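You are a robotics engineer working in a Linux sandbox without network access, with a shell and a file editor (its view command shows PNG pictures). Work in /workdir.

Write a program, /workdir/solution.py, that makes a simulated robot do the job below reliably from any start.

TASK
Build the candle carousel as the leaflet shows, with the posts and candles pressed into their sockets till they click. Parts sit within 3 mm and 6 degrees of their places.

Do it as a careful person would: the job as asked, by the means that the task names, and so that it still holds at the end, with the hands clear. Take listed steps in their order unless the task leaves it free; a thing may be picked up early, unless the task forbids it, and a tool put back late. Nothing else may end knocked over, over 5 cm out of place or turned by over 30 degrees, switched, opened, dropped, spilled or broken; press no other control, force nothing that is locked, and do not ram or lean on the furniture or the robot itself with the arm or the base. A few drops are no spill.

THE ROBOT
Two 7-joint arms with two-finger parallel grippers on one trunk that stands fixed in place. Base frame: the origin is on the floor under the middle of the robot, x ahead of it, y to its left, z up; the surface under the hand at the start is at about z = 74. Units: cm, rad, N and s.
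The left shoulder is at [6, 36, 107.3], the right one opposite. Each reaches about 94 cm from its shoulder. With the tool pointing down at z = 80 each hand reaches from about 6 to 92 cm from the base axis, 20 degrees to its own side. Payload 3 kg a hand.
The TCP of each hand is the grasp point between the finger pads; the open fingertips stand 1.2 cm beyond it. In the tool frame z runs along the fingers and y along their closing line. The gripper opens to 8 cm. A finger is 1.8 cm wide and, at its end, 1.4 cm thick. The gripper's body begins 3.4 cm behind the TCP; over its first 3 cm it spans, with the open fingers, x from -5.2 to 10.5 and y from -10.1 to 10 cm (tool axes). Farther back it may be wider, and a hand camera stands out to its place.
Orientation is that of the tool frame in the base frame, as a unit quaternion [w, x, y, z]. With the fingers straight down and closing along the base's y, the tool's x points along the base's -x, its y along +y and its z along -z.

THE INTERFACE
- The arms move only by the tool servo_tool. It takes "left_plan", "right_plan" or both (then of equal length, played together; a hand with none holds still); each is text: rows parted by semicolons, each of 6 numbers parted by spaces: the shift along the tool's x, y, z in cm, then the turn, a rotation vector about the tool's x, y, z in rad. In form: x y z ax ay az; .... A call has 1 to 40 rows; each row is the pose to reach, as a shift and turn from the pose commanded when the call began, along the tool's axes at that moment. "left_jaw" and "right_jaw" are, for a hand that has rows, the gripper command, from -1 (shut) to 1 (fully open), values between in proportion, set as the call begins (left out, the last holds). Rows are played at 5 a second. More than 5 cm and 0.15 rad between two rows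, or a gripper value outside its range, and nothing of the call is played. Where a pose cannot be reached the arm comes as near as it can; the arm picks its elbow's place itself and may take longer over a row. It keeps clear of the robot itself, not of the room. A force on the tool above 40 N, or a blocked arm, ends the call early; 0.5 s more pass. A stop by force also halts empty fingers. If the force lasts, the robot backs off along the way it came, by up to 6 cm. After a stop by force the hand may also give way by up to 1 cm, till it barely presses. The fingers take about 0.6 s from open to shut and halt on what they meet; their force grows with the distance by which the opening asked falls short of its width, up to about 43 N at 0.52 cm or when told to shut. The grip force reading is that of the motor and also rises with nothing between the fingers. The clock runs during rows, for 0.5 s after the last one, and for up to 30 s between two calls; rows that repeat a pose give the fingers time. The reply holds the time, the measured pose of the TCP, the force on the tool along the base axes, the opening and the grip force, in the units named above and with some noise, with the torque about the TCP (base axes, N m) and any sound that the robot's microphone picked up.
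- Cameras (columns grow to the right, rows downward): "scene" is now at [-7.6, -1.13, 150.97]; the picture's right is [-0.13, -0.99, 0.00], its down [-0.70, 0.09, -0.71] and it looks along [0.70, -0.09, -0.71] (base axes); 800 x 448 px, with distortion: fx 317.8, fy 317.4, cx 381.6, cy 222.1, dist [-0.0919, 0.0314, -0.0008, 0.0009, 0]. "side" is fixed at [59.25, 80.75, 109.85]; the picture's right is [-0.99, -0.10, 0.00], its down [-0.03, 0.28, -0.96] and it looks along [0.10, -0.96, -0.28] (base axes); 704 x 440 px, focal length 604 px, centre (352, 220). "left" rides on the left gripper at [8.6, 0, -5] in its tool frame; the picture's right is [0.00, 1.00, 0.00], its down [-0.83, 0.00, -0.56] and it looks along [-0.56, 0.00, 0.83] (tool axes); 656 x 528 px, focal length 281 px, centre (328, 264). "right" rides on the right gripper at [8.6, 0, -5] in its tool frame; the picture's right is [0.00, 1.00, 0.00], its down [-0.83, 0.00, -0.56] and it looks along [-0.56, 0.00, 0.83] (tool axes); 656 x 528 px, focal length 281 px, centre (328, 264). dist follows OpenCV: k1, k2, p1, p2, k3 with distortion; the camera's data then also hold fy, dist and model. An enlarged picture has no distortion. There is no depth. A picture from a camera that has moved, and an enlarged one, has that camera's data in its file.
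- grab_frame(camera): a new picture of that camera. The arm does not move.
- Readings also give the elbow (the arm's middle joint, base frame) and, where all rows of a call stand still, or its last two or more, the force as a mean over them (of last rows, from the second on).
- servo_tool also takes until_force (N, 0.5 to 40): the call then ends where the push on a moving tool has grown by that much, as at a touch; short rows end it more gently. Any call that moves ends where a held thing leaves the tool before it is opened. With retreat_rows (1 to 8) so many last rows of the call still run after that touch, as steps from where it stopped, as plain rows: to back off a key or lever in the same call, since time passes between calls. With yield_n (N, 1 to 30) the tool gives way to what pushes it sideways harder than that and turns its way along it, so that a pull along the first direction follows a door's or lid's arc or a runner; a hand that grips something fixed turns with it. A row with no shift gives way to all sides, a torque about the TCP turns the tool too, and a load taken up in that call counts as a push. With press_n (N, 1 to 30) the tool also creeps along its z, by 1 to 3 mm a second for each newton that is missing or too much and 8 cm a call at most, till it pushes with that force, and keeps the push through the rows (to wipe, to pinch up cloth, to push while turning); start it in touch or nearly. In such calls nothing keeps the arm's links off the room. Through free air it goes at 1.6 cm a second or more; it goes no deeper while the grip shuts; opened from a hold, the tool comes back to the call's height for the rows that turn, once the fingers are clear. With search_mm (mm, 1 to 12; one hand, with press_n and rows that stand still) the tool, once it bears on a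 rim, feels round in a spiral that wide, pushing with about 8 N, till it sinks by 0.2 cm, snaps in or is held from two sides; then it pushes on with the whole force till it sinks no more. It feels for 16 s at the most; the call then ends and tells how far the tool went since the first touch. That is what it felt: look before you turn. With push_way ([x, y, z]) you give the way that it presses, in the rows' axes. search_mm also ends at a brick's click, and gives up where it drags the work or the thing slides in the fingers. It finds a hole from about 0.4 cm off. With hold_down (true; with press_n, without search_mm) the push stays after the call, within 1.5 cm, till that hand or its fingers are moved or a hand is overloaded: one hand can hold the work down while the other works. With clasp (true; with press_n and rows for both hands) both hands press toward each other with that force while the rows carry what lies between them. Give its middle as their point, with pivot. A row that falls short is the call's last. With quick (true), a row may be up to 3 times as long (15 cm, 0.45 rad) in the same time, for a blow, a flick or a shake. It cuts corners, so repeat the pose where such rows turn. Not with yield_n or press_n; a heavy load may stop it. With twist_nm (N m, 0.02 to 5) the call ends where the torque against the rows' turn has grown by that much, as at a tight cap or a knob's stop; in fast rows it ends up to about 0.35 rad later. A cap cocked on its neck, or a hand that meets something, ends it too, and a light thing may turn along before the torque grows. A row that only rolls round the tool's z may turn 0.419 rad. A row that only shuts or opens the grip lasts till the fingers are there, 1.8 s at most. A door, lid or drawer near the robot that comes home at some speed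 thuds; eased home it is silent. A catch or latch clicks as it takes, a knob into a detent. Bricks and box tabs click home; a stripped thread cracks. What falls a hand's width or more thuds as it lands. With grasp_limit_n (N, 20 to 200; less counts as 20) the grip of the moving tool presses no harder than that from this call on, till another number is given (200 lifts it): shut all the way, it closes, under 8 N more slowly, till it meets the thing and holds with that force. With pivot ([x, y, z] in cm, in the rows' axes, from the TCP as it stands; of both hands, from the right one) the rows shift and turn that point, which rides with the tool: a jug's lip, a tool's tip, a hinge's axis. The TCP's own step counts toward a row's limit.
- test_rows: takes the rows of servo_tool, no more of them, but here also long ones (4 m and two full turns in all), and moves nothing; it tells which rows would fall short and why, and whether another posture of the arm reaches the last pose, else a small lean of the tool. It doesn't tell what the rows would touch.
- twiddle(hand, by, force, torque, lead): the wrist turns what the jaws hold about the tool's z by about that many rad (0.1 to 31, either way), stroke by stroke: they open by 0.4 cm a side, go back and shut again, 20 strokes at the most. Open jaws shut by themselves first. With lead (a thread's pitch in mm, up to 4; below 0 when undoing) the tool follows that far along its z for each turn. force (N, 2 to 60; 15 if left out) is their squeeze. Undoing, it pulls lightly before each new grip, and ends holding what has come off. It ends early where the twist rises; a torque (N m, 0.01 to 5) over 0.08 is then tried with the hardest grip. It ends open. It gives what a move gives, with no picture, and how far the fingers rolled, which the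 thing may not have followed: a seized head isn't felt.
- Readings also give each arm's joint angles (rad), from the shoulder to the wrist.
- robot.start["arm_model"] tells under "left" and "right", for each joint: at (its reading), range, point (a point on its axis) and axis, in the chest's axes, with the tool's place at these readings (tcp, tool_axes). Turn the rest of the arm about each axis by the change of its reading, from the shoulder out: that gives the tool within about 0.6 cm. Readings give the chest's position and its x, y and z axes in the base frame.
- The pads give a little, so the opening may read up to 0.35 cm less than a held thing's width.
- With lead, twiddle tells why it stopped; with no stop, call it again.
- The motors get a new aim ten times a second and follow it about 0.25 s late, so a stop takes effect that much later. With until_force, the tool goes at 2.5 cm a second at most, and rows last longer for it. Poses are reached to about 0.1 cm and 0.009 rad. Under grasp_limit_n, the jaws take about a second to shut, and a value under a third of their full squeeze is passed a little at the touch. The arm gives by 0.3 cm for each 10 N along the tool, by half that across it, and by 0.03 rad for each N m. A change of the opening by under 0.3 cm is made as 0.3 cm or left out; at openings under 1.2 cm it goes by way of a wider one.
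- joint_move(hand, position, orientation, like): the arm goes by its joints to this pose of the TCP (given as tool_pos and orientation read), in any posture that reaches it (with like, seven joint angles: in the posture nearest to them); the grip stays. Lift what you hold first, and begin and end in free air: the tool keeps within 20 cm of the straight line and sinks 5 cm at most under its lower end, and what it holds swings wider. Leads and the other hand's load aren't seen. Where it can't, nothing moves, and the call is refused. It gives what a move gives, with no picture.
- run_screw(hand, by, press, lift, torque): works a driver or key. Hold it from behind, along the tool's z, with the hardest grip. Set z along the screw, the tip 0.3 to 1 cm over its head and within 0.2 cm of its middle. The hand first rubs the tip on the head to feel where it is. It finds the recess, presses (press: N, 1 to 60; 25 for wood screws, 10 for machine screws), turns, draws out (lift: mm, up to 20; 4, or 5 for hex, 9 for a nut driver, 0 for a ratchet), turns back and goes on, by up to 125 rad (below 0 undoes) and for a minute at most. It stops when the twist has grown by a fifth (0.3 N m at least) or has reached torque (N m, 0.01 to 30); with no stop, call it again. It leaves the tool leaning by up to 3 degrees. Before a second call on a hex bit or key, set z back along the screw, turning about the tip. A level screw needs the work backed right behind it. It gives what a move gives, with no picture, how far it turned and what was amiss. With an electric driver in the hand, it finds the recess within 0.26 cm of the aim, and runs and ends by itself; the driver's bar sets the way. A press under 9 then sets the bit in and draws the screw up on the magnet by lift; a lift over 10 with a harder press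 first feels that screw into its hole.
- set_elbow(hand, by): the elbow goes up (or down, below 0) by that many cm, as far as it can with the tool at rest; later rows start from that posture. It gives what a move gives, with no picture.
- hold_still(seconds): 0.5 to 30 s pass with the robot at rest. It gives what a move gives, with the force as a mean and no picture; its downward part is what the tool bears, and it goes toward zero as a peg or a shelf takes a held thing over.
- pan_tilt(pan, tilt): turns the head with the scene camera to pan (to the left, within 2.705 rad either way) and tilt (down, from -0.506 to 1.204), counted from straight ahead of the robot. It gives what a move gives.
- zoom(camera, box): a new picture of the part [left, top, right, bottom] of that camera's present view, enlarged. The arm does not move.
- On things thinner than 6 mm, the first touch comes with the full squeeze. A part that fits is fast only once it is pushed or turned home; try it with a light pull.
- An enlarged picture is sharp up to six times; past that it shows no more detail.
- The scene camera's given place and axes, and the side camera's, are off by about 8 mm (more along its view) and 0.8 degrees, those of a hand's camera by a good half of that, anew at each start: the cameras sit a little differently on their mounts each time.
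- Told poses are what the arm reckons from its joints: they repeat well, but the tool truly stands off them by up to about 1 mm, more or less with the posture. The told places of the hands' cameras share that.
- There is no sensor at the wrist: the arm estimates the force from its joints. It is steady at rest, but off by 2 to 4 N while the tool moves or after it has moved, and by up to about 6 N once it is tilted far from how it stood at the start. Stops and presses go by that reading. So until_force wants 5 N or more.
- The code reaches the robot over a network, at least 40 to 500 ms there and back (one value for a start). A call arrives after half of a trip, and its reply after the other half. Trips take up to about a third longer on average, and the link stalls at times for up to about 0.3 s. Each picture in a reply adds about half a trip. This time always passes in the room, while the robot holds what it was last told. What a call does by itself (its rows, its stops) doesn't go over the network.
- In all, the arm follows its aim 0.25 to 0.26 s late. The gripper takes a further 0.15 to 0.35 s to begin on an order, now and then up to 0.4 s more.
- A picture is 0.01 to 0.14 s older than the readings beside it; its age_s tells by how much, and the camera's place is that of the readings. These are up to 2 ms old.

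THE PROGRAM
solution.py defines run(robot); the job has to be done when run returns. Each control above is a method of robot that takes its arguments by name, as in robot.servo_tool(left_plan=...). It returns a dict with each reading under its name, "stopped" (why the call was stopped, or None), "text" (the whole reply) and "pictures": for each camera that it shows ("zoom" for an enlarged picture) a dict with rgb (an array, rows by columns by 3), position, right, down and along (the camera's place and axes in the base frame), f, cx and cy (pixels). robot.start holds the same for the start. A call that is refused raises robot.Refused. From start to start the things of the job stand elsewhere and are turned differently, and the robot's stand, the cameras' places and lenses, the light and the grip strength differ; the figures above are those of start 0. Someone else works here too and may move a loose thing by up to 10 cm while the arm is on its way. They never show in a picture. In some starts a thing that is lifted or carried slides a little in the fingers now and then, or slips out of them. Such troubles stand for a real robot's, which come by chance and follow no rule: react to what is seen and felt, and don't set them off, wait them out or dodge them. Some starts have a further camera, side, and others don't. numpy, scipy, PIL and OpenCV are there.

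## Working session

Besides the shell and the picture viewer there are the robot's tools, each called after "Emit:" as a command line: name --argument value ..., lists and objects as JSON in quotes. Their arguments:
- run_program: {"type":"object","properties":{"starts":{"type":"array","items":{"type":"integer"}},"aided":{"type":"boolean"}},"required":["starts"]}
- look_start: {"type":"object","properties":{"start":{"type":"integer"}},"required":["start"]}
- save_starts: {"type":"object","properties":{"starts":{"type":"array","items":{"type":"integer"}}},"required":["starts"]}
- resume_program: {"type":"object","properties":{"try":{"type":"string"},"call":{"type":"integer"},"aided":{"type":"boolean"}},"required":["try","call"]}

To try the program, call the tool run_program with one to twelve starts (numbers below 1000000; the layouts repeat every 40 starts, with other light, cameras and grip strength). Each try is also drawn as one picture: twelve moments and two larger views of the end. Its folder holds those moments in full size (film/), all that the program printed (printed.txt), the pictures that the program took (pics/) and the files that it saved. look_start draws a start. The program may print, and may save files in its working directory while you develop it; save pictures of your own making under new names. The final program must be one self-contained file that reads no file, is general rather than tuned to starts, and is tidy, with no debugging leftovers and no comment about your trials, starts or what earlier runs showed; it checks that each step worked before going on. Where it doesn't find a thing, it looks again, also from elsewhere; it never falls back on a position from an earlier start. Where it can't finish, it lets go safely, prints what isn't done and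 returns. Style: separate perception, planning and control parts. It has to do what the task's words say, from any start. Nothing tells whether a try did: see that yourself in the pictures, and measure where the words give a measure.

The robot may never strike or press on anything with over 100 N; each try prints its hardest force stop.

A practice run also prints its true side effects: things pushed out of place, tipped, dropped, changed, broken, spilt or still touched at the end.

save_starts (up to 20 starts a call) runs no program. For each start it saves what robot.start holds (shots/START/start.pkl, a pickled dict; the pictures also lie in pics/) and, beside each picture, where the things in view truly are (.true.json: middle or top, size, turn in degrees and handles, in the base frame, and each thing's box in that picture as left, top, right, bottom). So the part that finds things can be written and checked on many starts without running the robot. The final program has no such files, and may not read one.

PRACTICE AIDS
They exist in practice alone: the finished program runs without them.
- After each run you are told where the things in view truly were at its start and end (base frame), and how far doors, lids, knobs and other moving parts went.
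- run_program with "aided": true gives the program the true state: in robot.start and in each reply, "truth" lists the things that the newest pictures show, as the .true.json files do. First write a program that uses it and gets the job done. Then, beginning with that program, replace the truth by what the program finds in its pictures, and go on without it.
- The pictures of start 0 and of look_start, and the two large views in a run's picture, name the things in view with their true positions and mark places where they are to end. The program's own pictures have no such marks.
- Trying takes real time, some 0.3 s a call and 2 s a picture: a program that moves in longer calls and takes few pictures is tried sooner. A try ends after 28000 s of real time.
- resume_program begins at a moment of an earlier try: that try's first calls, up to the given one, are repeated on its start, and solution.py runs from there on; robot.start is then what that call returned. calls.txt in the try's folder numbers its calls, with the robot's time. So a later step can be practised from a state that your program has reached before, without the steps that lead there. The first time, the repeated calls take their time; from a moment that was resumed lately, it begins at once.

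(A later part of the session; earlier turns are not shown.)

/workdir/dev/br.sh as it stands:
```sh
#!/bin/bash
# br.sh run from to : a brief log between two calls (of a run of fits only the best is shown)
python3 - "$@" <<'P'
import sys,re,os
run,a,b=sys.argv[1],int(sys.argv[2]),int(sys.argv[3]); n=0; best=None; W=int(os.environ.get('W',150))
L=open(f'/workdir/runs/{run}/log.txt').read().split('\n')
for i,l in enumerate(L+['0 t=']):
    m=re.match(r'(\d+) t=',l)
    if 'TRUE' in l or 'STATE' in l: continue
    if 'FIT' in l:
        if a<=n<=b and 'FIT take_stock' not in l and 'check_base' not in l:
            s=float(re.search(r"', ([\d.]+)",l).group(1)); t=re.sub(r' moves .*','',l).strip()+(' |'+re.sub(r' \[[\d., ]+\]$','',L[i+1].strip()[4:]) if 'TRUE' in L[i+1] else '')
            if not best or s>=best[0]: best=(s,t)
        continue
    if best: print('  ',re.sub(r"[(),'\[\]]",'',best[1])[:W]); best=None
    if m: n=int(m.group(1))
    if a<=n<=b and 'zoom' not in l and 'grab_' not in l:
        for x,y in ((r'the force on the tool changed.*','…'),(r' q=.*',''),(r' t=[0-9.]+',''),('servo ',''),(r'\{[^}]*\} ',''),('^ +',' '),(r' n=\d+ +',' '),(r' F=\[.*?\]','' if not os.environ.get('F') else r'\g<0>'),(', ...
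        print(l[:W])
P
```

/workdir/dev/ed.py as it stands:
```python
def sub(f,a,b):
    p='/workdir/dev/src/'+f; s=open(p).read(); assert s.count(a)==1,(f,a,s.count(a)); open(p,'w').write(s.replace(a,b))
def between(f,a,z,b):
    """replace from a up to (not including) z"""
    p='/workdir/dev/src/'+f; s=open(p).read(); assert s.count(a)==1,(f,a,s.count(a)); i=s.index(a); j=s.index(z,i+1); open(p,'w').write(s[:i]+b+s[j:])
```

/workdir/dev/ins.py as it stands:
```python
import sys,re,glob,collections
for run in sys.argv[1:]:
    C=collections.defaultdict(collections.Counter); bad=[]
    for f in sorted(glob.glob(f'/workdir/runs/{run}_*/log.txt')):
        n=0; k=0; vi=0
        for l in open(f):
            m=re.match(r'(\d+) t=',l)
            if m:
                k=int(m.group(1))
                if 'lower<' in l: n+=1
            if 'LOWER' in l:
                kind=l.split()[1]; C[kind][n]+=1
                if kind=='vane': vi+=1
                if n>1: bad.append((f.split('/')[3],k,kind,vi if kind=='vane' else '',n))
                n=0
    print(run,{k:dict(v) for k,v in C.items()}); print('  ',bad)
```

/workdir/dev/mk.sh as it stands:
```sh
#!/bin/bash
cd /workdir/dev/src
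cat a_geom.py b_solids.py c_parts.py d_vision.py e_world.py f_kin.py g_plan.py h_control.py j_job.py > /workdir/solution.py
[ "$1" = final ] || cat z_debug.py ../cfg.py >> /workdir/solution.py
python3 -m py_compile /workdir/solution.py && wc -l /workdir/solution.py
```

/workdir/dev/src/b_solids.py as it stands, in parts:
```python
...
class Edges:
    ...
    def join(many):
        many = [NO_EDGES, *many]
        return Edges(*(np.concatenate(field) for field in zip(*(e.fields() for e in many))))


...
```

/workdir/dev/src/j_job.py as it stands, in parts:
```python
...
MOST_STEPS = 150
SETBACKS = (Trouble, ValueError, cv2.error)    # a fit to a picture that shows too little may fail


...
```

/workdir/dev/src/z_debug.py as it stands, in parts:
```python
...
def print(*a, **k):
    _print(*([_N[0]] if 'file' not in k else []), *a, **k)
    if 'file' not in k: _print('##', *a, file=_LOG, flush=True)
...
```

```bash
cd /workdir; grep -h "heard" runs/041_*/log.txt runs/038_*/log.txt | grep -o "heard: [a-z ]*" | sort | uniq -c; grep -B1 -h "TEXT" runs/041_start164/log.txt | grep -B1 -i "40\|overload\|above" | grep -v "changed by" | cut -c1-330 | tail -6; python3 dev/ins.py 041
cat > dev/endchk.py <<'E'
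import sys,re,glob
for run in sys.argv[1:]:
  for d in sorted(glob.glob(f'/workdir/runs/{run}_*')):
    L=open(d+'/log.txt').read()
    z=[(m.group(1),m.group(2)) for m in re.finditer(r"FIT fit \[\('(candle|post)'.*\n\s+TRUE \w+ \[[^\]]*, ([\d.]+)\]",L)]
    print(d[-12:],'snaps',len(re.findall('heard: [a-z ]*(?:snap|click)',L)),' '.join(b for a,b in z))
E
python3 dev/endchk.py 041 038
```

```text
    120 heard: snap
      1 heard: thud
--
--
405 t=676.2 servo right push<lower<<genexpr> n=14 {'until_force': 7} p=[66.62, 2.95, 96.33] F=[0.4, -0.7, 0.6] gap=0.94 q=[ 0.4  0.7  0.2  1.3 -0.2  1.2 -0.7]
--
--
509 t=840.1 servo right push<lower<<genexpr> n=14 {'until_force': 7} p=[64.61, -4.81, 96.39] F=[0.1, -0.5, 0.2] gap=0.94 q=[ 0.2  0.5  0.3  1.8 -0.2  0.9 -0.7]
041 {'turntable': {1: 10}, 'tree': {1: 20}, 'post': {1: 19, 2: 1}, 'candle': {1: 30, 2: 6, 4: 4}, 'crossbar': {1: 10}, 'spindle': {1: 30}, 'vane': {1: 60}}
   [('041_start161', 230, 'candle', '', 2), ('041_start161', 299, 'candle', '', 2), ('041_start162', 220, 'candle', '', 2), ('041_start162', 318, 'candle', '', 2), ('041_start163', 220, 'candle', '', 2), ('041_start164', 214, 'candle', '', 4), ('041_start165', 218, 'candle', '', 4), ('041_start167', 224, 'candle', '', 2), ('041_start167', 325, 'candle', '', 4), ('041_start168', 184, 'post', '', 2), ('041_start168', 309, 'candle', '', 4)]
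041_start160 snaps 6 83.6 83.6 79.5 79.5 79.5 79.5
041_start161 snaps 6 83.6 83.6 79.5 79.5 79.5 79.5
041_start162 snaps 6 83.6 83.6 79.5 79.5 79.5 79.5
041_start163 snaps 6 83.6 83.6 79.5 79.5 79.5 79.5
041_start164 snaps 6 83.6 83.6 79.5 79.5 79.5 79.5
041_start165 snaps 6 83.6 83.6 79.5 79.5 79.5 79.5
041_start166 snaps 6 83.6 83.6 79.5 79.5 79.5 79.5
041_start167 snaps 6 83.6 83.6 79.5 79.5 79.5 79.5
041_start168 snaps 6 83.6 83.6 79.5 79.5 79.5 79.5
041_start169 snaps 6 83.6 83.6 79.5 79.5 79.5 79.5
038_start138 snaps 6 83.6 83.6 79.5 79.5 79.5 79.5
038_start139 snaps 6 83.6 83.6 79.5 79.5 79.5 79.5
/038_start89 snaps 6 83.6 83.6 79.5 79.5 79.5 79.5
/038_start90 snaps 6 83.6 83.6 79.5 79.5 79.5 79.5
/038_start91 snaps 6 83.6 83.6 79.5 79.5 79.5 79.5
/038_start92 snaps 6 83.6 83.6 79.5 79.5 79.5 79.5 79.5
/038_start93 snaps 6 83.6 83.6 79.5 79.5 79.5 79.5
/038_start94 snaps 6 83.6 83.6 79.5 79.5 79.5 79.5
/038_start95 snaps 6 83.6 83.6 79.5 79.5 79.5 79.5
/038_start96 snaps 6 83.6 83.6 79.5 79.5 79.5 79.5
```

```bash
cd /workdir; grep "TEXT" runs/041_start164/log.txt | sed 's/[0-9.-]\+/N/g' | cut -c1-150 | sort | uniq -c; grep -n -B3 -A3 "changed by 4[0-9]\|changed by 3[89]\|40 N" runs/041_start164/log.txt | grep -v FIT | cut -c1-260 | head -24; F=1 W=150 dev/br.sh 038_start92 340 349 | head -3; grep -n "SEATED \(candle\|post\)" runs/038_start92/log.txt
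```

```text
     12       TEXT ["stopped in row N (left hand): the force on the tool changed by as much as was asked; the commanded pose now lies on the row's line, as fa
      8       TEXT ["stopped in row N (right hand): the force on the tool changed by as much as was asked; the commanded pose now lies on the row's line, as f
      5       TEXT ['heard: snap', "stopped in row N (left hand): the force on the tool changed by as much as was asked; the commanded pose now lies on the ro
      1       TEXT ['heard: snap', 'stopped in row N (left hand): the force on the tool passed its limit at N N (the readings are from after the stop); the co
      1       TEXT ['the left tool went since the first touch: [N, N, N]'] STOP None
680-   LOWER candle [0.02 0.04 1.69 0.29 0.  ] [ 0.08  0.29 -0.08  0.26 -0.  ]
681-215 t=376.4 servo left set_gap<press<insert n=4 {'left_jaw': -1.0} p=[67.0, 7.87, 80.86] F=[0.4, 0.4, 2.5] gap=1.12 q=[ 0.   0.8  0.4  1.8 -0.2  0.6 -1. ]
682-216 t=379.4 servo left press<insert<deliver n=18 {'until_force': 26} p=[67.04, 7.66, 80.52] F=[-0.3, -1.9, 3.9] gap=1.12 q=[ 0.   0.8  0.4  1.8 -0.2  0.6 -1. ]
683:      TEXT ['heard: snap', 'stopped in row 13 (left hand): the force on the tool passed its limit at 40 N (the readings are from after the stop); the commanded pose is now the measured one'] STOP stopped in row 13 (left hand): the force on the tool passed 
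684-217 t=381.2 servo left set_gap<release<withdraw n=4 {'left_jaw': -0.33} p=[67.14, 7.73, 80.47] F=[0.6, -0.7, 1.0] gap=2.7 q=[ 0.   0.8  0.4  1.8 -0.2  0.6 -1. ]
685-218 t=382.4 servo left withdraw<insert<deliver n=2  p=[67.13, 7.65, 86.43] F=[-1.0, -1.7, 0.5] gap=2.7 q=[-0.   0.7  0.5  1.8 -0.2  0.7 -1. ]
686-219 t=None zoom left check_seated<insert<deliver
340 left travel<take_hold<pick p=[88.94 12.34 99.29] F=[1.5 -0.8 1.4] gap=2.86
   FIT refresh spindle 0.94 89.02 12.41 84.36 90.0 1.0 | spindle 89.1 12.4 84.3 -90.0 1
342 left take_hold<pick<fetch p=[89.19 12.21 98.34] F=[0.0 -0.9 0.8] gap=2.86
586:   SEATED post [ 0.02 -0.02  0.    0.  ] True
637:   SEATED post [ 0.03 -0.    0.   -0.  ] True
693:   SEATED candle [0.11 0.05 0.01 0.  ] True
742:   SEATED candle [0.02 0.03 0.   0.  ] True
796:   SEATED candle [ 0.01  0.03  0.   -0.  ] True
845:   SEATED candle [ 0.    0.03  0.   -0.  ] True
```

```bash
cd /workdir/dev; python3 - <<'E'
from ed import *
sub('j_job.py','''SETBACKS = (Trouble, ValueError, cv2.error)    # a fit to a picture that shows too little may fail
''','''# Besides the steps themselves, a fit may fail if its picture shows too little.
SETBACKS = (Trouble, ValueError, IndexError, ArithmeticError, cv2.error)
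''')
E
./mk.sh final; cd ..; awk 'length>100 {print FNR}' solution.py; grep -n "open(\|pickle\|truth\|INJECT\|import \|print(" solution.py; cp solution.py dev/final_a.py
```

```text
2647 /workdir/solution.py
6:import contextlib
7:import copy
8:import functools
9:import itertools
10:import math
12:import cv2
13:import numpy as np
14:from numpy.linalg import inv
15:from scipy.spatial import ConvexHull, cKDTree
16:from scipy.spatial.distance import cdist
17:from scipy.spatial.transform import Rotation
2620:                print(trouble)
2641:            print("Not done: the kit was not found, and nothing is built.")
2643:            print("Not done: " + ", ".join(left) if left else "The carousel is built.")
```

Emit:
run_program --starts '[20,21,22,23,24,25,26,27,28,29]'

```text
start 20: the program ran to its end; ended at 936 s after 581 calls; force stops 0; side effects: none; picture: runs/042_start20/film.png
truly, at the start (base frame, cm): carousel base middle [78.0, -7.4, 75.8], turned -106.0 degrees; carousel turntable middle [65.4, 22.0, 75.5], turned -90.0 degrees; wooden fir tree middle [80.9, 25.9, 77.1], turned 77.0 degrees; wooden fir tree middle [80.9, 15.7, 77.1], turned 116.0 degrees; carousel crossbar middle [59.6, 1.0, 74.6], turned -87.0 degrees; fan spindle middle [89.1, 12.4, 84.3], turned -90.0 degrees; fan vane middle [64.0, -38.1, 77.7], turned -90.0 degrees; fan vane middle [68.4, -28.9, 77.7], turned 90.0 degrees; fan vane middle [72.8, -38.1, 77.7], turned -90.0 degrees; fan vane middle [77.2, -28.9, 77.7], turned 90.0 degrees; fan vane middle [81.6, -38.1, 77.7], turned -90.0 degrees; fan vane middle [86.0, -28.9, 77.7], turned 90.0 degrees; carousel post middle [89.0, 24.7, 82.4], turned 90.0 degrees; carousel post middle [89.0, 19.3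, 82.4], turned 90.0 degrees; small taper candle middle [70.2, 32.0, 78.3], turned 90.0 degrees; small taper candle middle [75.7, 32.0, 78.3], turned 90.0 degrees
truly, at the end (base frame, cm): carousel base middle [65.8, -1.4, 75.8], turned -43.0 degrees; carousel turntable middle [65.8, -1.3, 78.0], turned -43.0 degrees; wooden fir tree middle [68.3, 1.4, 80.3], turned -55.0 degrees; wooden fir tree middle [63.4, -4.0, 80.3], turned 43.0 degrees; carousel crossbar middle [65.9, -1.4, 90.1], turned -43.0 degrees; fan spindle middle [66.0, -1.3, 87.4], turned -104.0 degrees; fan vane middle [64.4, -8.0, 94.9], turned -104.0 degrees; fan vane middle [59.5, -3.3, 95.0], turned -164.0 degrees; fan vane middle [71.0, -6.1, 94.8], turned -44.0 degrees; fan vane middle [61.1, 3.3, 95.0], turned 136.0 degrees; fan vane middle [67.7, 5.2, 95.0], turned 76.0 degrees; fan vane middle [72.6, 0.5, 94.9], turned 16.0 degrees; carousel post middle [60.3, 3.8, 83.6], turned 77.0 degrees; carousel post middle [71.4, -6.6, 83.6], turned 92.0 degrees; small taper candle middle [67.2, 7.4, 79.5], turned 17.0 degrees; small taper candle middle [57.2, -3.3, 79.5], turned 92.0 degrees
the crossbar slipped out of the fingers
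the spindle slipped out of the fingers
The carousel is built.

start 21: the program ran to its end; ended at 887 s after 535 calls; force stops 0; side effects: none; picture: runs/042_start21/film.png
truly, at the start (base frame, cm): carousel base middle [78.6, -8.0, 75.8], turned -76.0 degrees; carousel turntable middle [64.6, 16.5, 75.5], turned -68.0 degrees; wooden fir tree middle [78.4, 22.1, 77.1], turned 112.0 degrees; wooden fir tree middle [75.3, 9.5, 77.1], turned 76.0 degrees; carousel crossbar middle [61.7, -12.3, 74.6], turned -95.0 degrees; fan spindle middle [89.1, 12.4, 84.3], turned -90.0 degrees; fan vane middle [64.0, -38.1, 77.7], turned -90.0 degrees; fan vane middle [68.4, -28.8, 77.7], turned 90.0 degrees; fan vane middle [72.8, -38.1, 77.7], turned -90.0 degrees; fan vane middle [77.2, -28.8, 77.7], turned 90.0 degrees; fan vane middle [81.6, -38.1, 77.7], turned -90.0 degrees; fan vane middle [86.0, -28.8, 77.7], turned 90.0 degrees; carousel post middle [89.0, 24.7, 82.4], turned 90.0 degrees; carousel post middle [89.0, 19.3, 82.4], turned 90.0 degrees; small taper candle middle [70.2, 32.0, 78.3], turned 90.0 degrees; small taper candle middle [75.7, 32.0, 78.3], turned 90.0 degrees
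truly, at the end (base frame, cm): carousel base middle [65.6, -1.0, 75.8], turned -43.0 degrees; carousel turntable middle [65.5, -1.1, 78.0], turned -42.0 degrees; wooden fir tree middle [68.0, 1.7, 80.3], turned 37.0 degrees; wooden fir tree middle [63.1, -3.8, 80.3], turned -67.0 degrees; carousel crossbar middle [65.6, -0.9, 90.1], turned 137.0 degrees; fan spindle middle [65.6, -0.9, 87.4], turned -103.0 degrees; fan vane middle [64.0, -7.5, 95.0], turned -103.0 degrees; fan vane middle [59.0, -2.8, 95.0], turned -163.0 degrees; fan vane middle [70.6, -5.5, 95.0], turned -43.0 degrees; fan vane middle [60.6, 3.9, 94.9], turned 137.0 degrees; fan vane middle [67.1, 5.8, 94.8], turned 77.0 degrees; fan vane middle [72.1, 1.1, 94.9], turned 17.0 degrees; carousel post middle [71.1, -6.2, 83.6], turned 77.0 degrees; carousel post middle [60.0, 4.1, 83.6], turned 92.0 degrees; small taper candle middle [66.9, 7.7, 79.5], turned 32.0 degrees; small taper candle middle [56.9, -3.0, 79.5], turned 91.0 degrees
The carousel is built.

start 22: the program ran to its end; ended at 1137 s after 574 calls; force stops 0; side effects: none; picture: runs/042_start22/film.png
truly, at the start (base frame, cm): carousel base middle [76.3, -5.2, 75.8], turned -89.0 degrees; carousel turntable middle [64.9, 21.1, 75.5], turned -88.0 degrees; wooden fir tree middle [82.2, 25.9, 77.1], turned 99.0 degrees; wooden fir tree middle [77.1, 9.1, 77.1], turned 101.0 degrees; carousel crossbar middle [58.4, -5.4, 74.6], turned -89.0 degrees; fan spindle middle [89.1, 12.4, 84.3], turned -90.0 degrees; fan vane middle [64.0, -38.1, 77.7], turned -90.0 degrees; fan vane middle [68.4, -28.9, 77.7], turned 90.0 degrees; fan vane middle [72.8, -38.1, 77.7], turned -90.0 degrees; fan vane middle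 [77.2, -28.9, 77.7], turned 90.0 degrees; fan vane middle [81.6, -38.1, 77.7], turned -90.0 degrees; fan vane middle [86.0, -28.9, 77.7], turned 90.0 degrees; carousel post middle [89.0, 24.7, 82.4], turned 90.0 degrees; carousel post middle [89.0, 19.3, 82.4], turned 90.0 degrees; small taper candle middle [70.2, 32.0, 78.3], turned 90.0 degrees; small taper candle middle [75.7, 32.0, 78.3], turned 90.0 degrees
truly, at the end (base frame, cm): carousel base middle [65.1, -2.3, 75.8], turned -36.0 degrees; carousel turntable middle [65.2, -2.3, 78.0], turned -36.0 degrees; wooden fir tree middle [67.4, 0.7, 80.3], turned -2.0 degrees; wooden fir tree middle [63.0, -5.3, 80.3], turned 91.0 degrees; carousel crossbar middle [65.2, -2.3, 90.1], turned 143.0 degrees; fan spindle middle [65.2, -2.3, 87.4], turned -96.0 degrees; fan vane middle [64.6, -9.2, 94.9], turned -96.0 degrees; fan vane middle [59.1, -5.2, 95.0], turned -156.0 degrees; fan vane middle [59.7, 1.6, 95.0], turned 144.0 degrees; fan vane middle [70.8, -6.4, 94.9], turned -36.0 degrees; fan vane middle [66.0, 4.4, 95.0], turned 84.0 degrees; fan vane middle [71.5, 0.4, 94.9], turned 24.0 degrees; carousel post middle [59.0, 2.2, 83.6], turned 68.0 degrees; carousel post middle [71.3, -6.8, 83.6], turned 83.0 degrees; small taper candle middle [65.5, 6.5, 79.5], turned 38.0 degrees; small taper candle middle [56.8, -5.2, 79.5], turned 98.0 degrees
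The carousel is built.

start 23: the program ran to its end; ended at 932 s after 558 calls; force stops 0; side effects: none; picture: runs/042_start23/film.png
truly, at the start (base frame, cm): carousel base middle [79.7, -7.7, 75.8], turned -102.0 degrees; carousel turntable middle [67.2, 20.8, 75.5], turned -71.0 degrees; wooden fir tree middle [81.8, 21.5, 77.1], turned 76.0 degrees; wooden fir tree middle [79.5, 9.4, 77.1], turned 101.0 degrees; carousel crossbar middle [61.1, -4.7, 74.6], turned -99.0 degrees; fan spindle middle [89.1, 12.4, 84.3], turned -90.0 degrees; fan vane middle [64.0, -38.1, 77.7], turned -90.0 degrees; fan vane middle [68.4, -28.9, 77.7], turned 90.0 degrees; fan vane middle [72.8, -38.1, 77.7], turned -90.0 degrees; fan vane middle [77.2, -28.9, 77.7], turned 90.0 degrees; fan vane middle [81.6, -38.1, 77.7], turned -90.0 degrees; fan vane middle [86.0, -28.9, 77.7], turned 90.0 degrees; carousel post middle [89.0, 24.7, 82.4], turned 90.0 degrees; carousel post middle [89.0, 19.3, 82.4], turned 90.0 degrees; small taper candle middle [70.2, 32.0, 78.3], turned 90.0 degrees; small taper candle middle [75.7, 32.0, 78.3], turned 90.0 degrees
truly, at the end (base frame, cm): carousel base middle [65.9, -1.4, 75.8], turned -43.0 degrees; carousel turntable middle [65.9, -1.4, 78.0], turned -43.0 degrees; wooden fir tree middle [68.3, 1.3, 80.3], turned -13.0 degrees; wooden fir tree middle [63.3, -4.1, 80.3], turned -36.0 degrees; carousel crossbar middle [65.9, -1.3, 90.1], turned -43.0 degrees; fan spindle middle [65.8, -1.4, 87.4], turned -164.0 degrees; fan vane middle [64.2, -8.0, 95.0], turned -104.0 degrees; fan vane middle [59.3, -3.3, 94.9], turned -164.0 degrees; fan vane middle [70.7, -6.0, 95.0], turned -44.0 degrees; fan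 vane middle [60.9, 3.4, 94.9], turned 136.0 degrees; fan vane middle [72.4, 0.6, 95.0], turned 16.0 degrees; fan vane middle [67.4, 5.3, 94.9], turned 76.0 degrees; carousel post middle [60.3, 3.8, 83.6], turned 92.0 degrees; carousel post middle [71.4, -6.6, 83.6], turned 77.0 degrees; small taper candle middle [67.2, 7.4, 79.5], turned 32.0 degrees; small taper candle middle [57.2, -3.3, 79.5], turned 91.0 degrees
the spindle slipped out of the fingers
The carousel is built.

start 24: the program ran to its end; ended at 863 s after 533 calls; force stops 0; side effects: none; picture: runs/042_start24/film.png
truly, at the start (base frame, cm): carousel base middle [76.3, -7.2, 75.8], turned -96.0 degrees; carousel turntable middle [67.2, 20.2, 75.5], turned -90.0 degrees; wooden fir tree middle [67.4, 10.4, 77.1], turned 108.0 degrees; wooden fir tree middle [81.0, 17.3, 77.1], turned 84.0 degrees; carousel crossbar middle [58.8, -0.7, 74.6], turned -81.0 degrees; fan spindle middle [89.1, 12.4, 84.3], turned -90.0 degrees; fan vane middle [64.0, -38.1, 77.7], turned -90.0 degrees; fan vane middle [68.4, -28.9, 77.7], turned 90.0 degrees; fan vane middle [72.8, -38.1, 77.7], turned -90.0 degrees; fan vane middle [77.2, -28.9, 77.7], turned 90.0 degrees; fan vane middle [81.6, -38.1, 77.7], turned -90.0 degrees; fan vane middle [86.0, -28.9, 77.7], turned 90.0 degrees; carousel post middle [89.0, 24.7, 82.4], turned 90.0 degrees; carousel post middle [89.0, 19.3, 82.4], turned 90.0 degrees; small taper candle middle [70.2, 32.0, 78.3], turned 90.0 degrees; small taper candle middle [75.7, 32.0, 78.3], turned 90.0 degrees
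truly, at the end (base frame, cm): carousel base middle [65.9, -3.3, 75.8], turned -43.0 degrees; carousel turntable middle [65.9, -3.3, 78.0], turned -44.0 degrees; wooden fir tree middle [63.4, -5.9, 80.3], turned 80.0 degrees; wooden fir tree middle [68.5, -0.6, 80.3], turned -15.0 degrees; carousel crossbar middle [65.9, -3.2, 90.1], turned -43.0 degrees; fan spindle middle [66.0, -3.2, 87.4], turned -104.0 degrees; fan vane middle [64.4, -9.8, 95.0], turned -104.0 degrees; fan vane middle [59.4, -5.1, 95.0], turned -164.0 degrees; fan vane middle [70.9, -7.9, 94.9], turned -44.0 degrees; fan vane middle [61.0, 1.5, 94.9], turned 136.0 degrees; fan vane middle [72.5, -1.3, 94.9], turned 16.0 degrees; fan vane middle [67.6, 3.5, 94.9], turned 76.0 degrees; carousel post middle [60.3, 1.9, 83.6], turned 92.0 degrees; carousel post middle [71.4, -8.5, 83.6], turned 77.0 degrees; small taper candle middle [67.2, 5.5, 79.5], turned 17.0 degrees; small taper candle middle [57.2, -5.2, 79.5], turned 92.0 degrees
The carousel is built.

start 25: the program ran to its end; ended at 1031 s after 562 calls; force stops 0; side effects: none; picture: runs/042_start25/film.png
truly, at the start (base frame, cm): carousel base middle [79.8, -8.9, 75.8], turned -79.0 degrees; carousel turntable middle [68.8, 14.8, 75.5], turned -91.0 degrees; wooden fir tree middle [77.7, 26.4, 77.1], turned 84.0 degrees; wooden fir tree middle [80.1, 7.6, 77.1], turned 88.0 degrees; carousel crossbar middle [57.0, -5.9, 74.6], turned -94.0 degrees; fan spindle middle [89.1, 12.4, 84.3], turned -90.0 degrees; fan vane middle [64.0, -38.1, 77.7], turned -90.0 degrees; fan vane middle [68.4, -28.8, 77.7], turned 90.0 degrees; fan vane middle [72.8, -38.1, 77.7], turned -90.0 degrees; fan vane middle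 [77.2, -28.8, 77.7], turned 90.0 degrees; fan vane middle [81.6, -38.1, 77.7], turned -90.0 degrees; fan vane middle [86.0, -28.8, 77.7], turned 90.0 degrees; carousel post middle [89.0, 24.7, 82.4], turned 90.0 degrees; carousel post middle [89.0, 19.3, 82.4], turned 90.0 degrees; small taper candle middle [70.2, 32.0, 78.3], turned 90.0 degrees; small taper candle middle [75.7, 32.0, 78.3], turned 90.0 degrees
truly, at the end (base frame, cm): carousel base middle [65.6, -2.5, 75.8], turned -43.0 degrees; carousel turntable middle [65.7, -2.4, 78.0], turned -41.0 degrees; wooden fir tree middle [63.2, -5.2, 80.3], turned -29.0 degrees; wooden fir tree middle [68.1, 0.3, 80.3], turned -53.0 degrees; carousel crossbar middle [65.6, -2.4, 90.1], turned -43.0 degrees; fan spindle middle [65.6, -2.4, 87.4], turned -102.0 degrees; fan vane middle [64.1, -9.1, 94.9], turned -102.0 degrees; fan vane middle [59.0, -4.5, 94.9], turned -162.0 degrees; fan vane middle [70.6, -7.0, 95.0], turned -42.0 degrees; fan vane middle [60.5, 2.2, 94.9], turned 138.0 degrees; fan vane middle [72.0, -0.3, 95.0], turned 18.0 degrees; fan vane middle [67.0, 4.3, 95.0], turned 78.0 degrees; carousel post middle [60.0, 2.7, 83.6], turned 93.0 degrees; carousel post middle [71.2, -7.6, 83.6], turned 78.0 degrees; small taper candle middle [66.9, 6.3, 79.5], turned 18.0 degrees; small taper candle middle [57.0, -4.5, 79.5], turned 92.0 degrees
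The carousel is built.

start 26: the program ran to its end; ended at 1156 s after 582 calls; force stops 0; side effects: none; picture: runs/042_start26/film.png
truly, at the start (base frame, cm): carousel base middle [78.3, -8.4, 75.8], turned -107.0 degrees; carousel turntable middle [67.1, 14.8, 75.5], turned -57.0 degrees; wooden fir tree middle [75.5, 26.5, 77.1], turned 95.0 degrees; wooden fir tree middle [81.2, 11.3, 77.1], turned 106.0 degrees; carousel crossbar middle [59.9, -12.1, 74.6], turned -83.0 degrees; fan spindle middle [89.1, 12.4, 84.3], turned -90.0 degrees; fan vane middle [64.0, -38.1, 77.7], turned -90.0 degrees; fan vane middle [68.4, -28.8, 77.7], turned 90.0 degrees; fan vane middle [72.8, -38.1, 77.7], turned -90.0 degrees; fan vane middle [77.2, -28.8, 77.7], turned 90.0 degrees; fan vane middle [81.6, -38.1, 77.7], turned -90.0 degrees; fan vane middle [86.0, -28.8, 77.7], turned 90.0 degrees; carousel post middle [89.0, 24.7, 82.4], turned 90.0 degrees; carousel post middle [89.0, 19.3, 82.4], turned 90.0 degrees; small taper candle middle [70.2, 32.0, 78.3], turned 90.0 degrees; small taper candle middle [75.7, 32.0, 78.3], turned 90.0 degrees
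truly, at the end (base frame, cm): carousel base middle [66.1, -3.3, 75.8], turned -44.0 degrees; carousel turntable middle [66.1, -3.3, 78.0], turned -42.0 degrees; wooden fir tree middle [63.6, -6.1, 80.3], turned -92.0 degrees; wooden fir tree middle [68.6, -0.6, 80.3], turned -24.0 degrees; carousel crossbar middle [66.2, -3.3, 90.1], turned 137.0 degrees; fan spindle middle [66.1, -3.2, 87.4], turned -105.0 degrees; fan vane middle [64.5, -9.8, 95.0], turned -105.0 degrees; fan vane middle [61.4, 1.6, 95.0], turned 135.0 degrees; fan vane middle [59.6, -5.0, 95.0], turned -165.0 degrees; fan vane middle [71.1, -8.0, 94.9], turned -45.0 degrees; fan vane middle [67.9, 3.4, 94.9], turned 75.0 degrees; fan vane middle [72.8, -1.4, 94.9], turned 15.0 degrees; carousel post middle [60.6, 1.9, 83.6], turned 76.0 degrees; carousel post middle [71.6, -8.5, 83.6], turned 92.0 degrees; small taper candle middle [57.4, -5.1, 79.5], turned 107.0 degrees; small taper candle middle [67.5, 5.5, 79.5], turned 2.0 degrees
the turntable is not where it was
the tree slipped out of the fingers
the vane has shifted in the fingers
The carousel is built.

start 27: the program ran to its end; ended at 1026 s after 556 calls; force stops 0; side effects: none; picture: runs/042_start27/film.png
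truly, at the start (base frame, cm): carousel base middle [78.5, -9.3, 75.8], turned -93.0 degrees; carousel turntable middle [63.8, 13.7, 75.5], turned -65.0 degrees; wooden fir tree middle [77.1, 24.5, 77.1], turned 85.0 degrees; wooden fir tree middle [75.3, 15.9, 77.1], turned 75.0 degrees; carousel crossbar middle [58.2, -10.6, 74.6], turned -96.0 degrees; fan spindle middle [89.1, 12.4, 84.3], turned -90.0 degrees; fan vane middle [64.0, -38.1, 77.7], turned -90.0 degrees; fan vane middle [68.4, -28.8, 77.7], turned 90.0 degrees; fan vane middle [72.8, -38.1, 77.7], turned -90.0 degrees; fan vane middle [77.2, -28.8, 77.7], turned 90.0 degrees; fan vane middle [81.6, -38.1, 77.7], turned -90.0 degrees; fan vane middle [86.0, -28.8, 77.7], turned 90.0 degrees; carousel post middle [89.0, 24.7, 82.4], turned 90.0 degrees; carousel post middle [89.0, 19.3, 82.4], turned 90.0 degrees; small taper candle middle [70.2, 32.0, 78.3], turned 90.0 degrees; small taper candle middle [75.7, 32.0, 78.3], turned 90.0 degrees
truly, at the end (base frame, cm): carousel base middle [65.9, -4.3, 75.8], turned -43.0 degrees; carousel turntable middle [65.9, -4.3, 78.0], turned -42.0 degrees; wooden fir tree middle [68.4, -1.6, 80.3], turned -88.0 degrees; wooden fir tree middle [63.4, -7.0, 80.3], turned -10.0 degrees; carousel crossbar middle [65.9, -4.2, 90.1], turned -43.0 degrees; fan spindle middle [65.9, -4.2, 87.4], turned -104.0 degrees; fan vane middle [64.3, -10.7, 95.0], turned -104.0 degrees; fan vane middle [59.3, -6.0, 95.0], turned -163.0 degrees; fan vane middle [70.8, -8.8, 95.0], turned -44.0 degrees; fan vane middle [60.9, 0.6, 94.9], turned 137.0 degrees; fan vane middle [67.5, 2.6, 94.9], turned 76.0 degrees; fan vane middle [72.4, -2.1, 94.9], turned 16.0 degrees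; carousel post middle [60.3, 0.9, 83.6], turned 77.0 degrees; carousel post middle [71.5, -9.5, 83.6], turned 77.0 degrees; small taper candle middle [67.2, 4.5, 79.5], turned 33.0 degrees; small taper candle middle [57.3, -6.2, 79.5], turned 91.0 degrees
The carousel is built.

start 28: the program ran to its end; ended at 855 s after 529 calls; force stops 0; side effects: none; picture: runs/042_start28/film.png
truly, at the start (base frame, cm): carousel base middle [76.9, -7.5, 75.8], turned -86.0 degrees; carousel turntable middle [68.1, 16.6, 75.5], turned -102.0 degrees; wooden fir tree middle [82.0, 25.4, 77.1], turned 68.0 degrees; wooden fir tree middle [80.7, 12.4, 77.1], turned 101.0 degrees; carousel crossbar middle [59.9, -10.6, 74.6], turned -93.0 degrees; fan spindle middle [89.1, 12.4, 84.3], turned -90.0 degrees; fan vane middle [64.0, -38.1, 77.7], turned -90.0 degrees; fan vane middle [68.4, -28.8, 77.7], turned 90.0 degrees; fan vane middle [72.8, -38.1, 77.7], turned -90.0 degrees; fan vane middle [77.2, -28.8, 77.7], turned 90.0 degrees; fan vane middle [81.6, -38.1, 77.7], turned -90.0 degrees; fan vane middle [86.0, -28.8, 77.7], turned 90.0 degrees; carousel post middle [89.0, 24.7, 82.4], turned 90.0 degrees; carousel post middle [89.0, 19.3, 82.4], turned 90.0 degrees; small taper candle middle [70.2, 32.0, 78.3], turned 90.0 degrees; small taper candle middle [75.7, 32.0, 78.3], turned 90.0 degrees
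truly, at the end (base frame, cm): carousel base middle [65.7, -1.4, 75.8], turned -43.0 degrees; carousel turntable middle [65.7, -1.4, 78.0], turned -44.0 degrees; wooden fir tree middle [68.3, 1.2, 80.3], turned -31.0 degrees; wooden fir tree middle [63.1, -4.1, 80.3], turned -5.0 degrees; carousel crossbar middle [65.8, -1.4, 90.1], turned -43.0 degrees; fan spindle middle [65.8, -1.4, 87.4], turned -106.0 degrees; fan vane middle [64.1, -8.0, 95.0], turned -106.0 degrees; fan vane middle [59.4, -3.1, 95.1], turned -166.0 degrees; fan vane middle [61.2, 3.5, 95.0], turned 134.0 degrees; fan vane middle [70.7, -6.3, 94.9], turned -46.0 degrees; fan vane middle [67.8, 5.2, 94.9], turned 74.0 degrees; fan vane middle [72.6, 0.2, 94.8], turned 14.0 degrees; carousel post middle [71.3, -6.6, 83.6], turned 92.0 degrees; carousel post middle [60.2, 3.8, 83.6], turned 137.0 degrees; small taper candle middle [57.1, -3.3, 79.5], turned 107.0 degrees; small taper candle middle [67.1, 7.3, 79.5], turned 2.0 degrees
The carousel is built.

start 29: the program ran to its end; ended at 832 s after 536 calls; force stops 0; side effects: none; picture: runs/042_start29/film.png
truly, at the start (base frame, cm): carousel base middle [77.5, -9.9, 75.8], turned -96.0 degrees; carousel turntable middle [66.9, 18.5, 75.5], turned -63.0 degrees; wooden fir tree middle [78.1, 23.3, 77.1], turned 108.0 degrees; wooden fir tree middle [80.0, 14.2, 77.1], turned 108.0 degrees; carousel crossbar middle [61.2, -1.4, 74.6], turned -97.0 degrees; fan spindle middle [89.1, 12.4, 84.3], turned -90.0 degrees; fan vane middle [64.0, -38.1, 77.7], turned -90.0 degrees; fan vane middle [68.4, -28.8, 77.7], turned 90.0 degrees; fan vane middle [72.8, -38.1, 77.7], turned -90.0 degrees; fan vane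 middle [77.2, -28.8, 77.7], turned 90.0 degrees; fan vane middle [81.6, -38.1, 77.7], turned -90.0 degrees; fan vane middle [86.0, -28.8, 77.7], turned 90.0 degrees; carousel post middle [89.0, 24.7, 82.4], turned 90.0 degrees; carousel post middle [89.0, 19.3, 82.4], turned 90.0 degrees; small taper candle middle [70.2, 32.0, 78.3], turned 90.0 degrees; small taper candle middle [75.7, 32.0, 78.3], turned 90.0 degrees
truly, at the end (base frame, cm): carousel base middle [65.7, -1.3, 75.8], turned -43.0 degrees; carousel turntable middle [65.7, -1.3, 78.0], turned -44.0 degrees; wooden fir tree middle [63.2, -4.0, 80.3], turned -53.0 degrees; wooden fir tree middle [68.3, 1.3, 80.3], turned 4.0 degrees; carousel crossbar middle [65.7, -1.2, 90.1], turned -43.0 degrees; fan spindle middle [65.7, -1.2, 87.4], turned -103.0 degrees; fan vane middle [64.1, -7.7, 95.1], turned -103.0 degrees; fan vane middle [59.1, -3.0, 94.9], turned -163.0 degrees; fan vane middle [70.6, -5.8, 95.1], turned -43.0 degrees; fan vane middle [60.7, 3.6, 94.8], turned 137.0 degrees; fan vane middle [72.2, 0.9, 94.9], turned 17.0 degrees; fan vane middle [67.3, 5.6, 94.8], turned 77.0 degrees; carousel post middle [71.2, -6.5, 83.6], turned 77.0 degrees; carousel post middle [60.2, 3.9, 83.6], turned 92.0 degrees; small taper candle middle [67.1, 7.4, 79.5], turned 32.0 degrees; small taper candle middle [57.0, -3.2, 79.5], turned 91.0 degrees
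The carousel is built.
```

```bash
cd /workdir/runs; ls 042_start20 042_start20/film; ls 042_start20/pics | tail -5; tail -3 042_start20/calls.txt | cut -c1-300; grep -c . 042_start20/calls.txt; python3 -c "
import cv2;print(cv2.imread('042_start20/film.png').shape)"; grep -il "snap" 042_start20/*
```

```text
042_start20:
calls.txt
film
film.png
pics
printed.txt
solution.py

042_start20/film:
00_0s.png
01_34s.png
02_99s.png
03_128s.png
04_167s.png
05_238s.png
06_296s.png
07_412s.png
08_521s.png
09_644s.png
10_880s.png
11_936s.png
623_zoom.png
627_zoom.json
627_zoom.png
628_zoom.json
628_zoom.png
579 928.4 s zoom
580 932.5 s servo_tool
581 936.4 s servo_tool
581
(1000, 1280, 3)
042_start20/solution.pygrep: 042_start20/film: Is a directory
grep: 042_start20/pics: Is a directory
```

View /workdir/runs/042_start20/film.png

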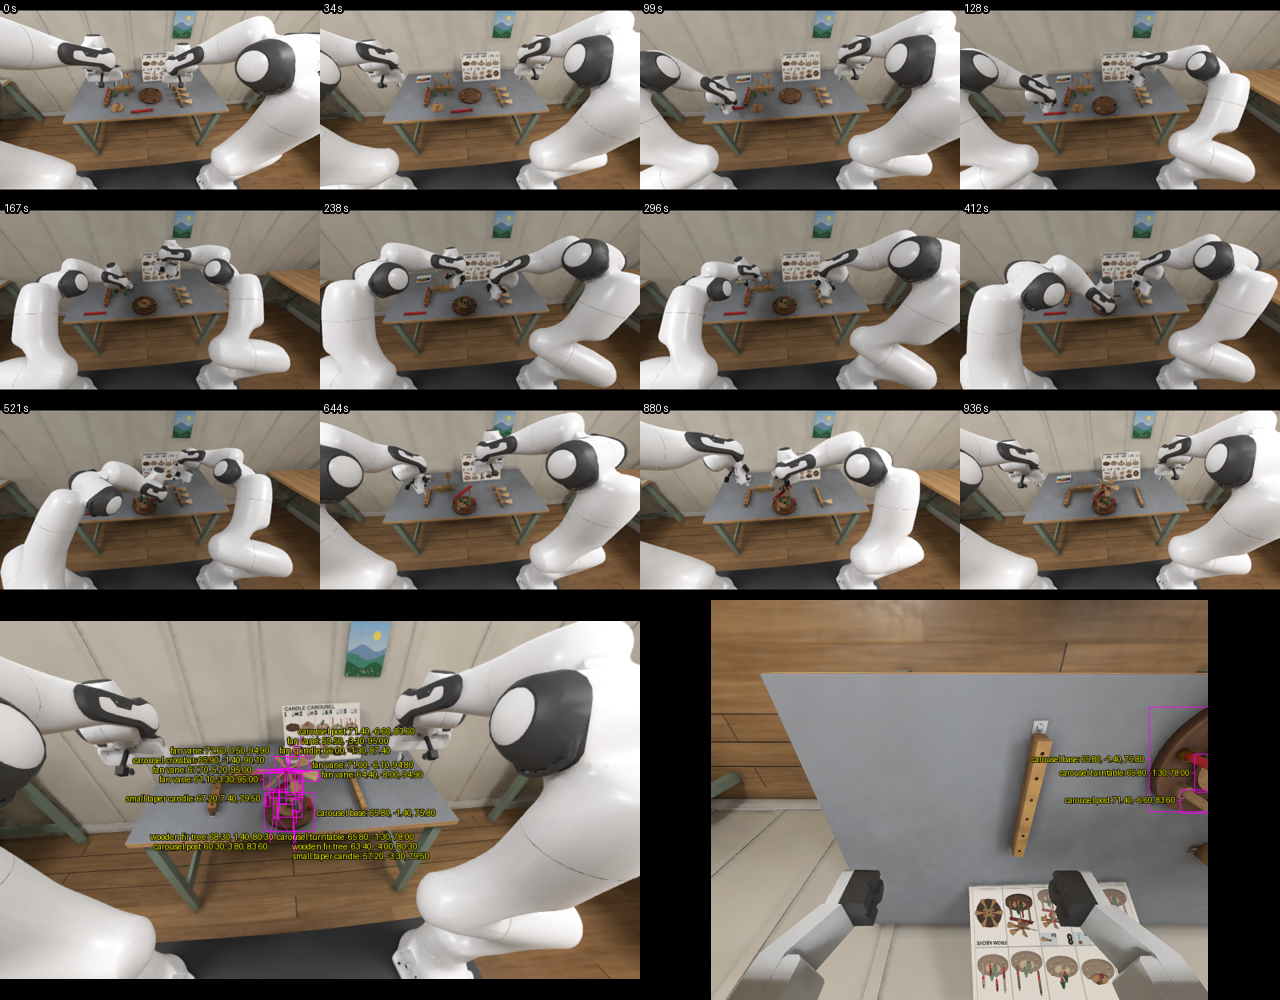

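```bash
cd /workdir; ls runs | tail -25; ls runs/042_start20; ls runs/042_start20/pics | tail -12; cmp solution.py dev/final_a.py && echo same; wc -l solution.py
```

```text
038_start94
038_start95
038_start96
039_start89
040_start89
041_start160
041_start161
041_start162
041_start163
041_start164
041_start165
041_start166
041_start167
041_start168
041_start169
042_start20
042_start21
042_start22
042_start23
042_start24
042_start25
042_start26
042_start27
042_start28
042_start29
calls.txt
film
film.png
pics
printed.txt
solution.py
612_zoom.json
612_zoom.png
613_zoom.json
613_zoom.png
622_zoom.json
622_zoom.png
623_zoom.json
623_zoom.png
627_zoom.json
627_zoom.png
628_zoom.json
628_zoom.png
same
2647 solution.py
```

```bash
cd /workdir; cat > dev/mont.py <<'EOF'
import sys, glob, os
from PIL import Image, ImageDraw
dirs = sys.argv[2:]
tiles = []
for d in dirs:
    z = sorted(glob.glob(d + '/pics/*_zoom.png'), key=lambda p: int(os.path.basename(p).split('_')[0]))[-2:]
    for p in z:
        im = Image.open(p).convert('RGB')
        im.thumbnail((480, 400))
        ImageDraw.Draw(im).text((4, 4), os.path.basename(d) + ' ' + os.path.basename(p), fill=(255, 0, 0))
        tiles.append(im)
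cols = 4
rows = (len(tiles) + cols - 1) // cols
out = Image.new('RGB', (480 * cols, 400 * rows))
for i, t in enumerate(tiles):
    out.paste(t, (480 * (i % cols), 400 * (i // cols)))
out.save(sys.argv[1])
print(out.size)
EOF
python3 dev/mont.py view/a.png runs/042_start2[0-3]; python3 dev/mont.py view/b.png runs/042_start2[4-9]; cat runs/042_start20/printed.txt
```

```text
(1920, 800)
(1920, 1200)
the crossbar slipped out of the fingers
the spindle slipped out of the fingers
The carousel is built.
```

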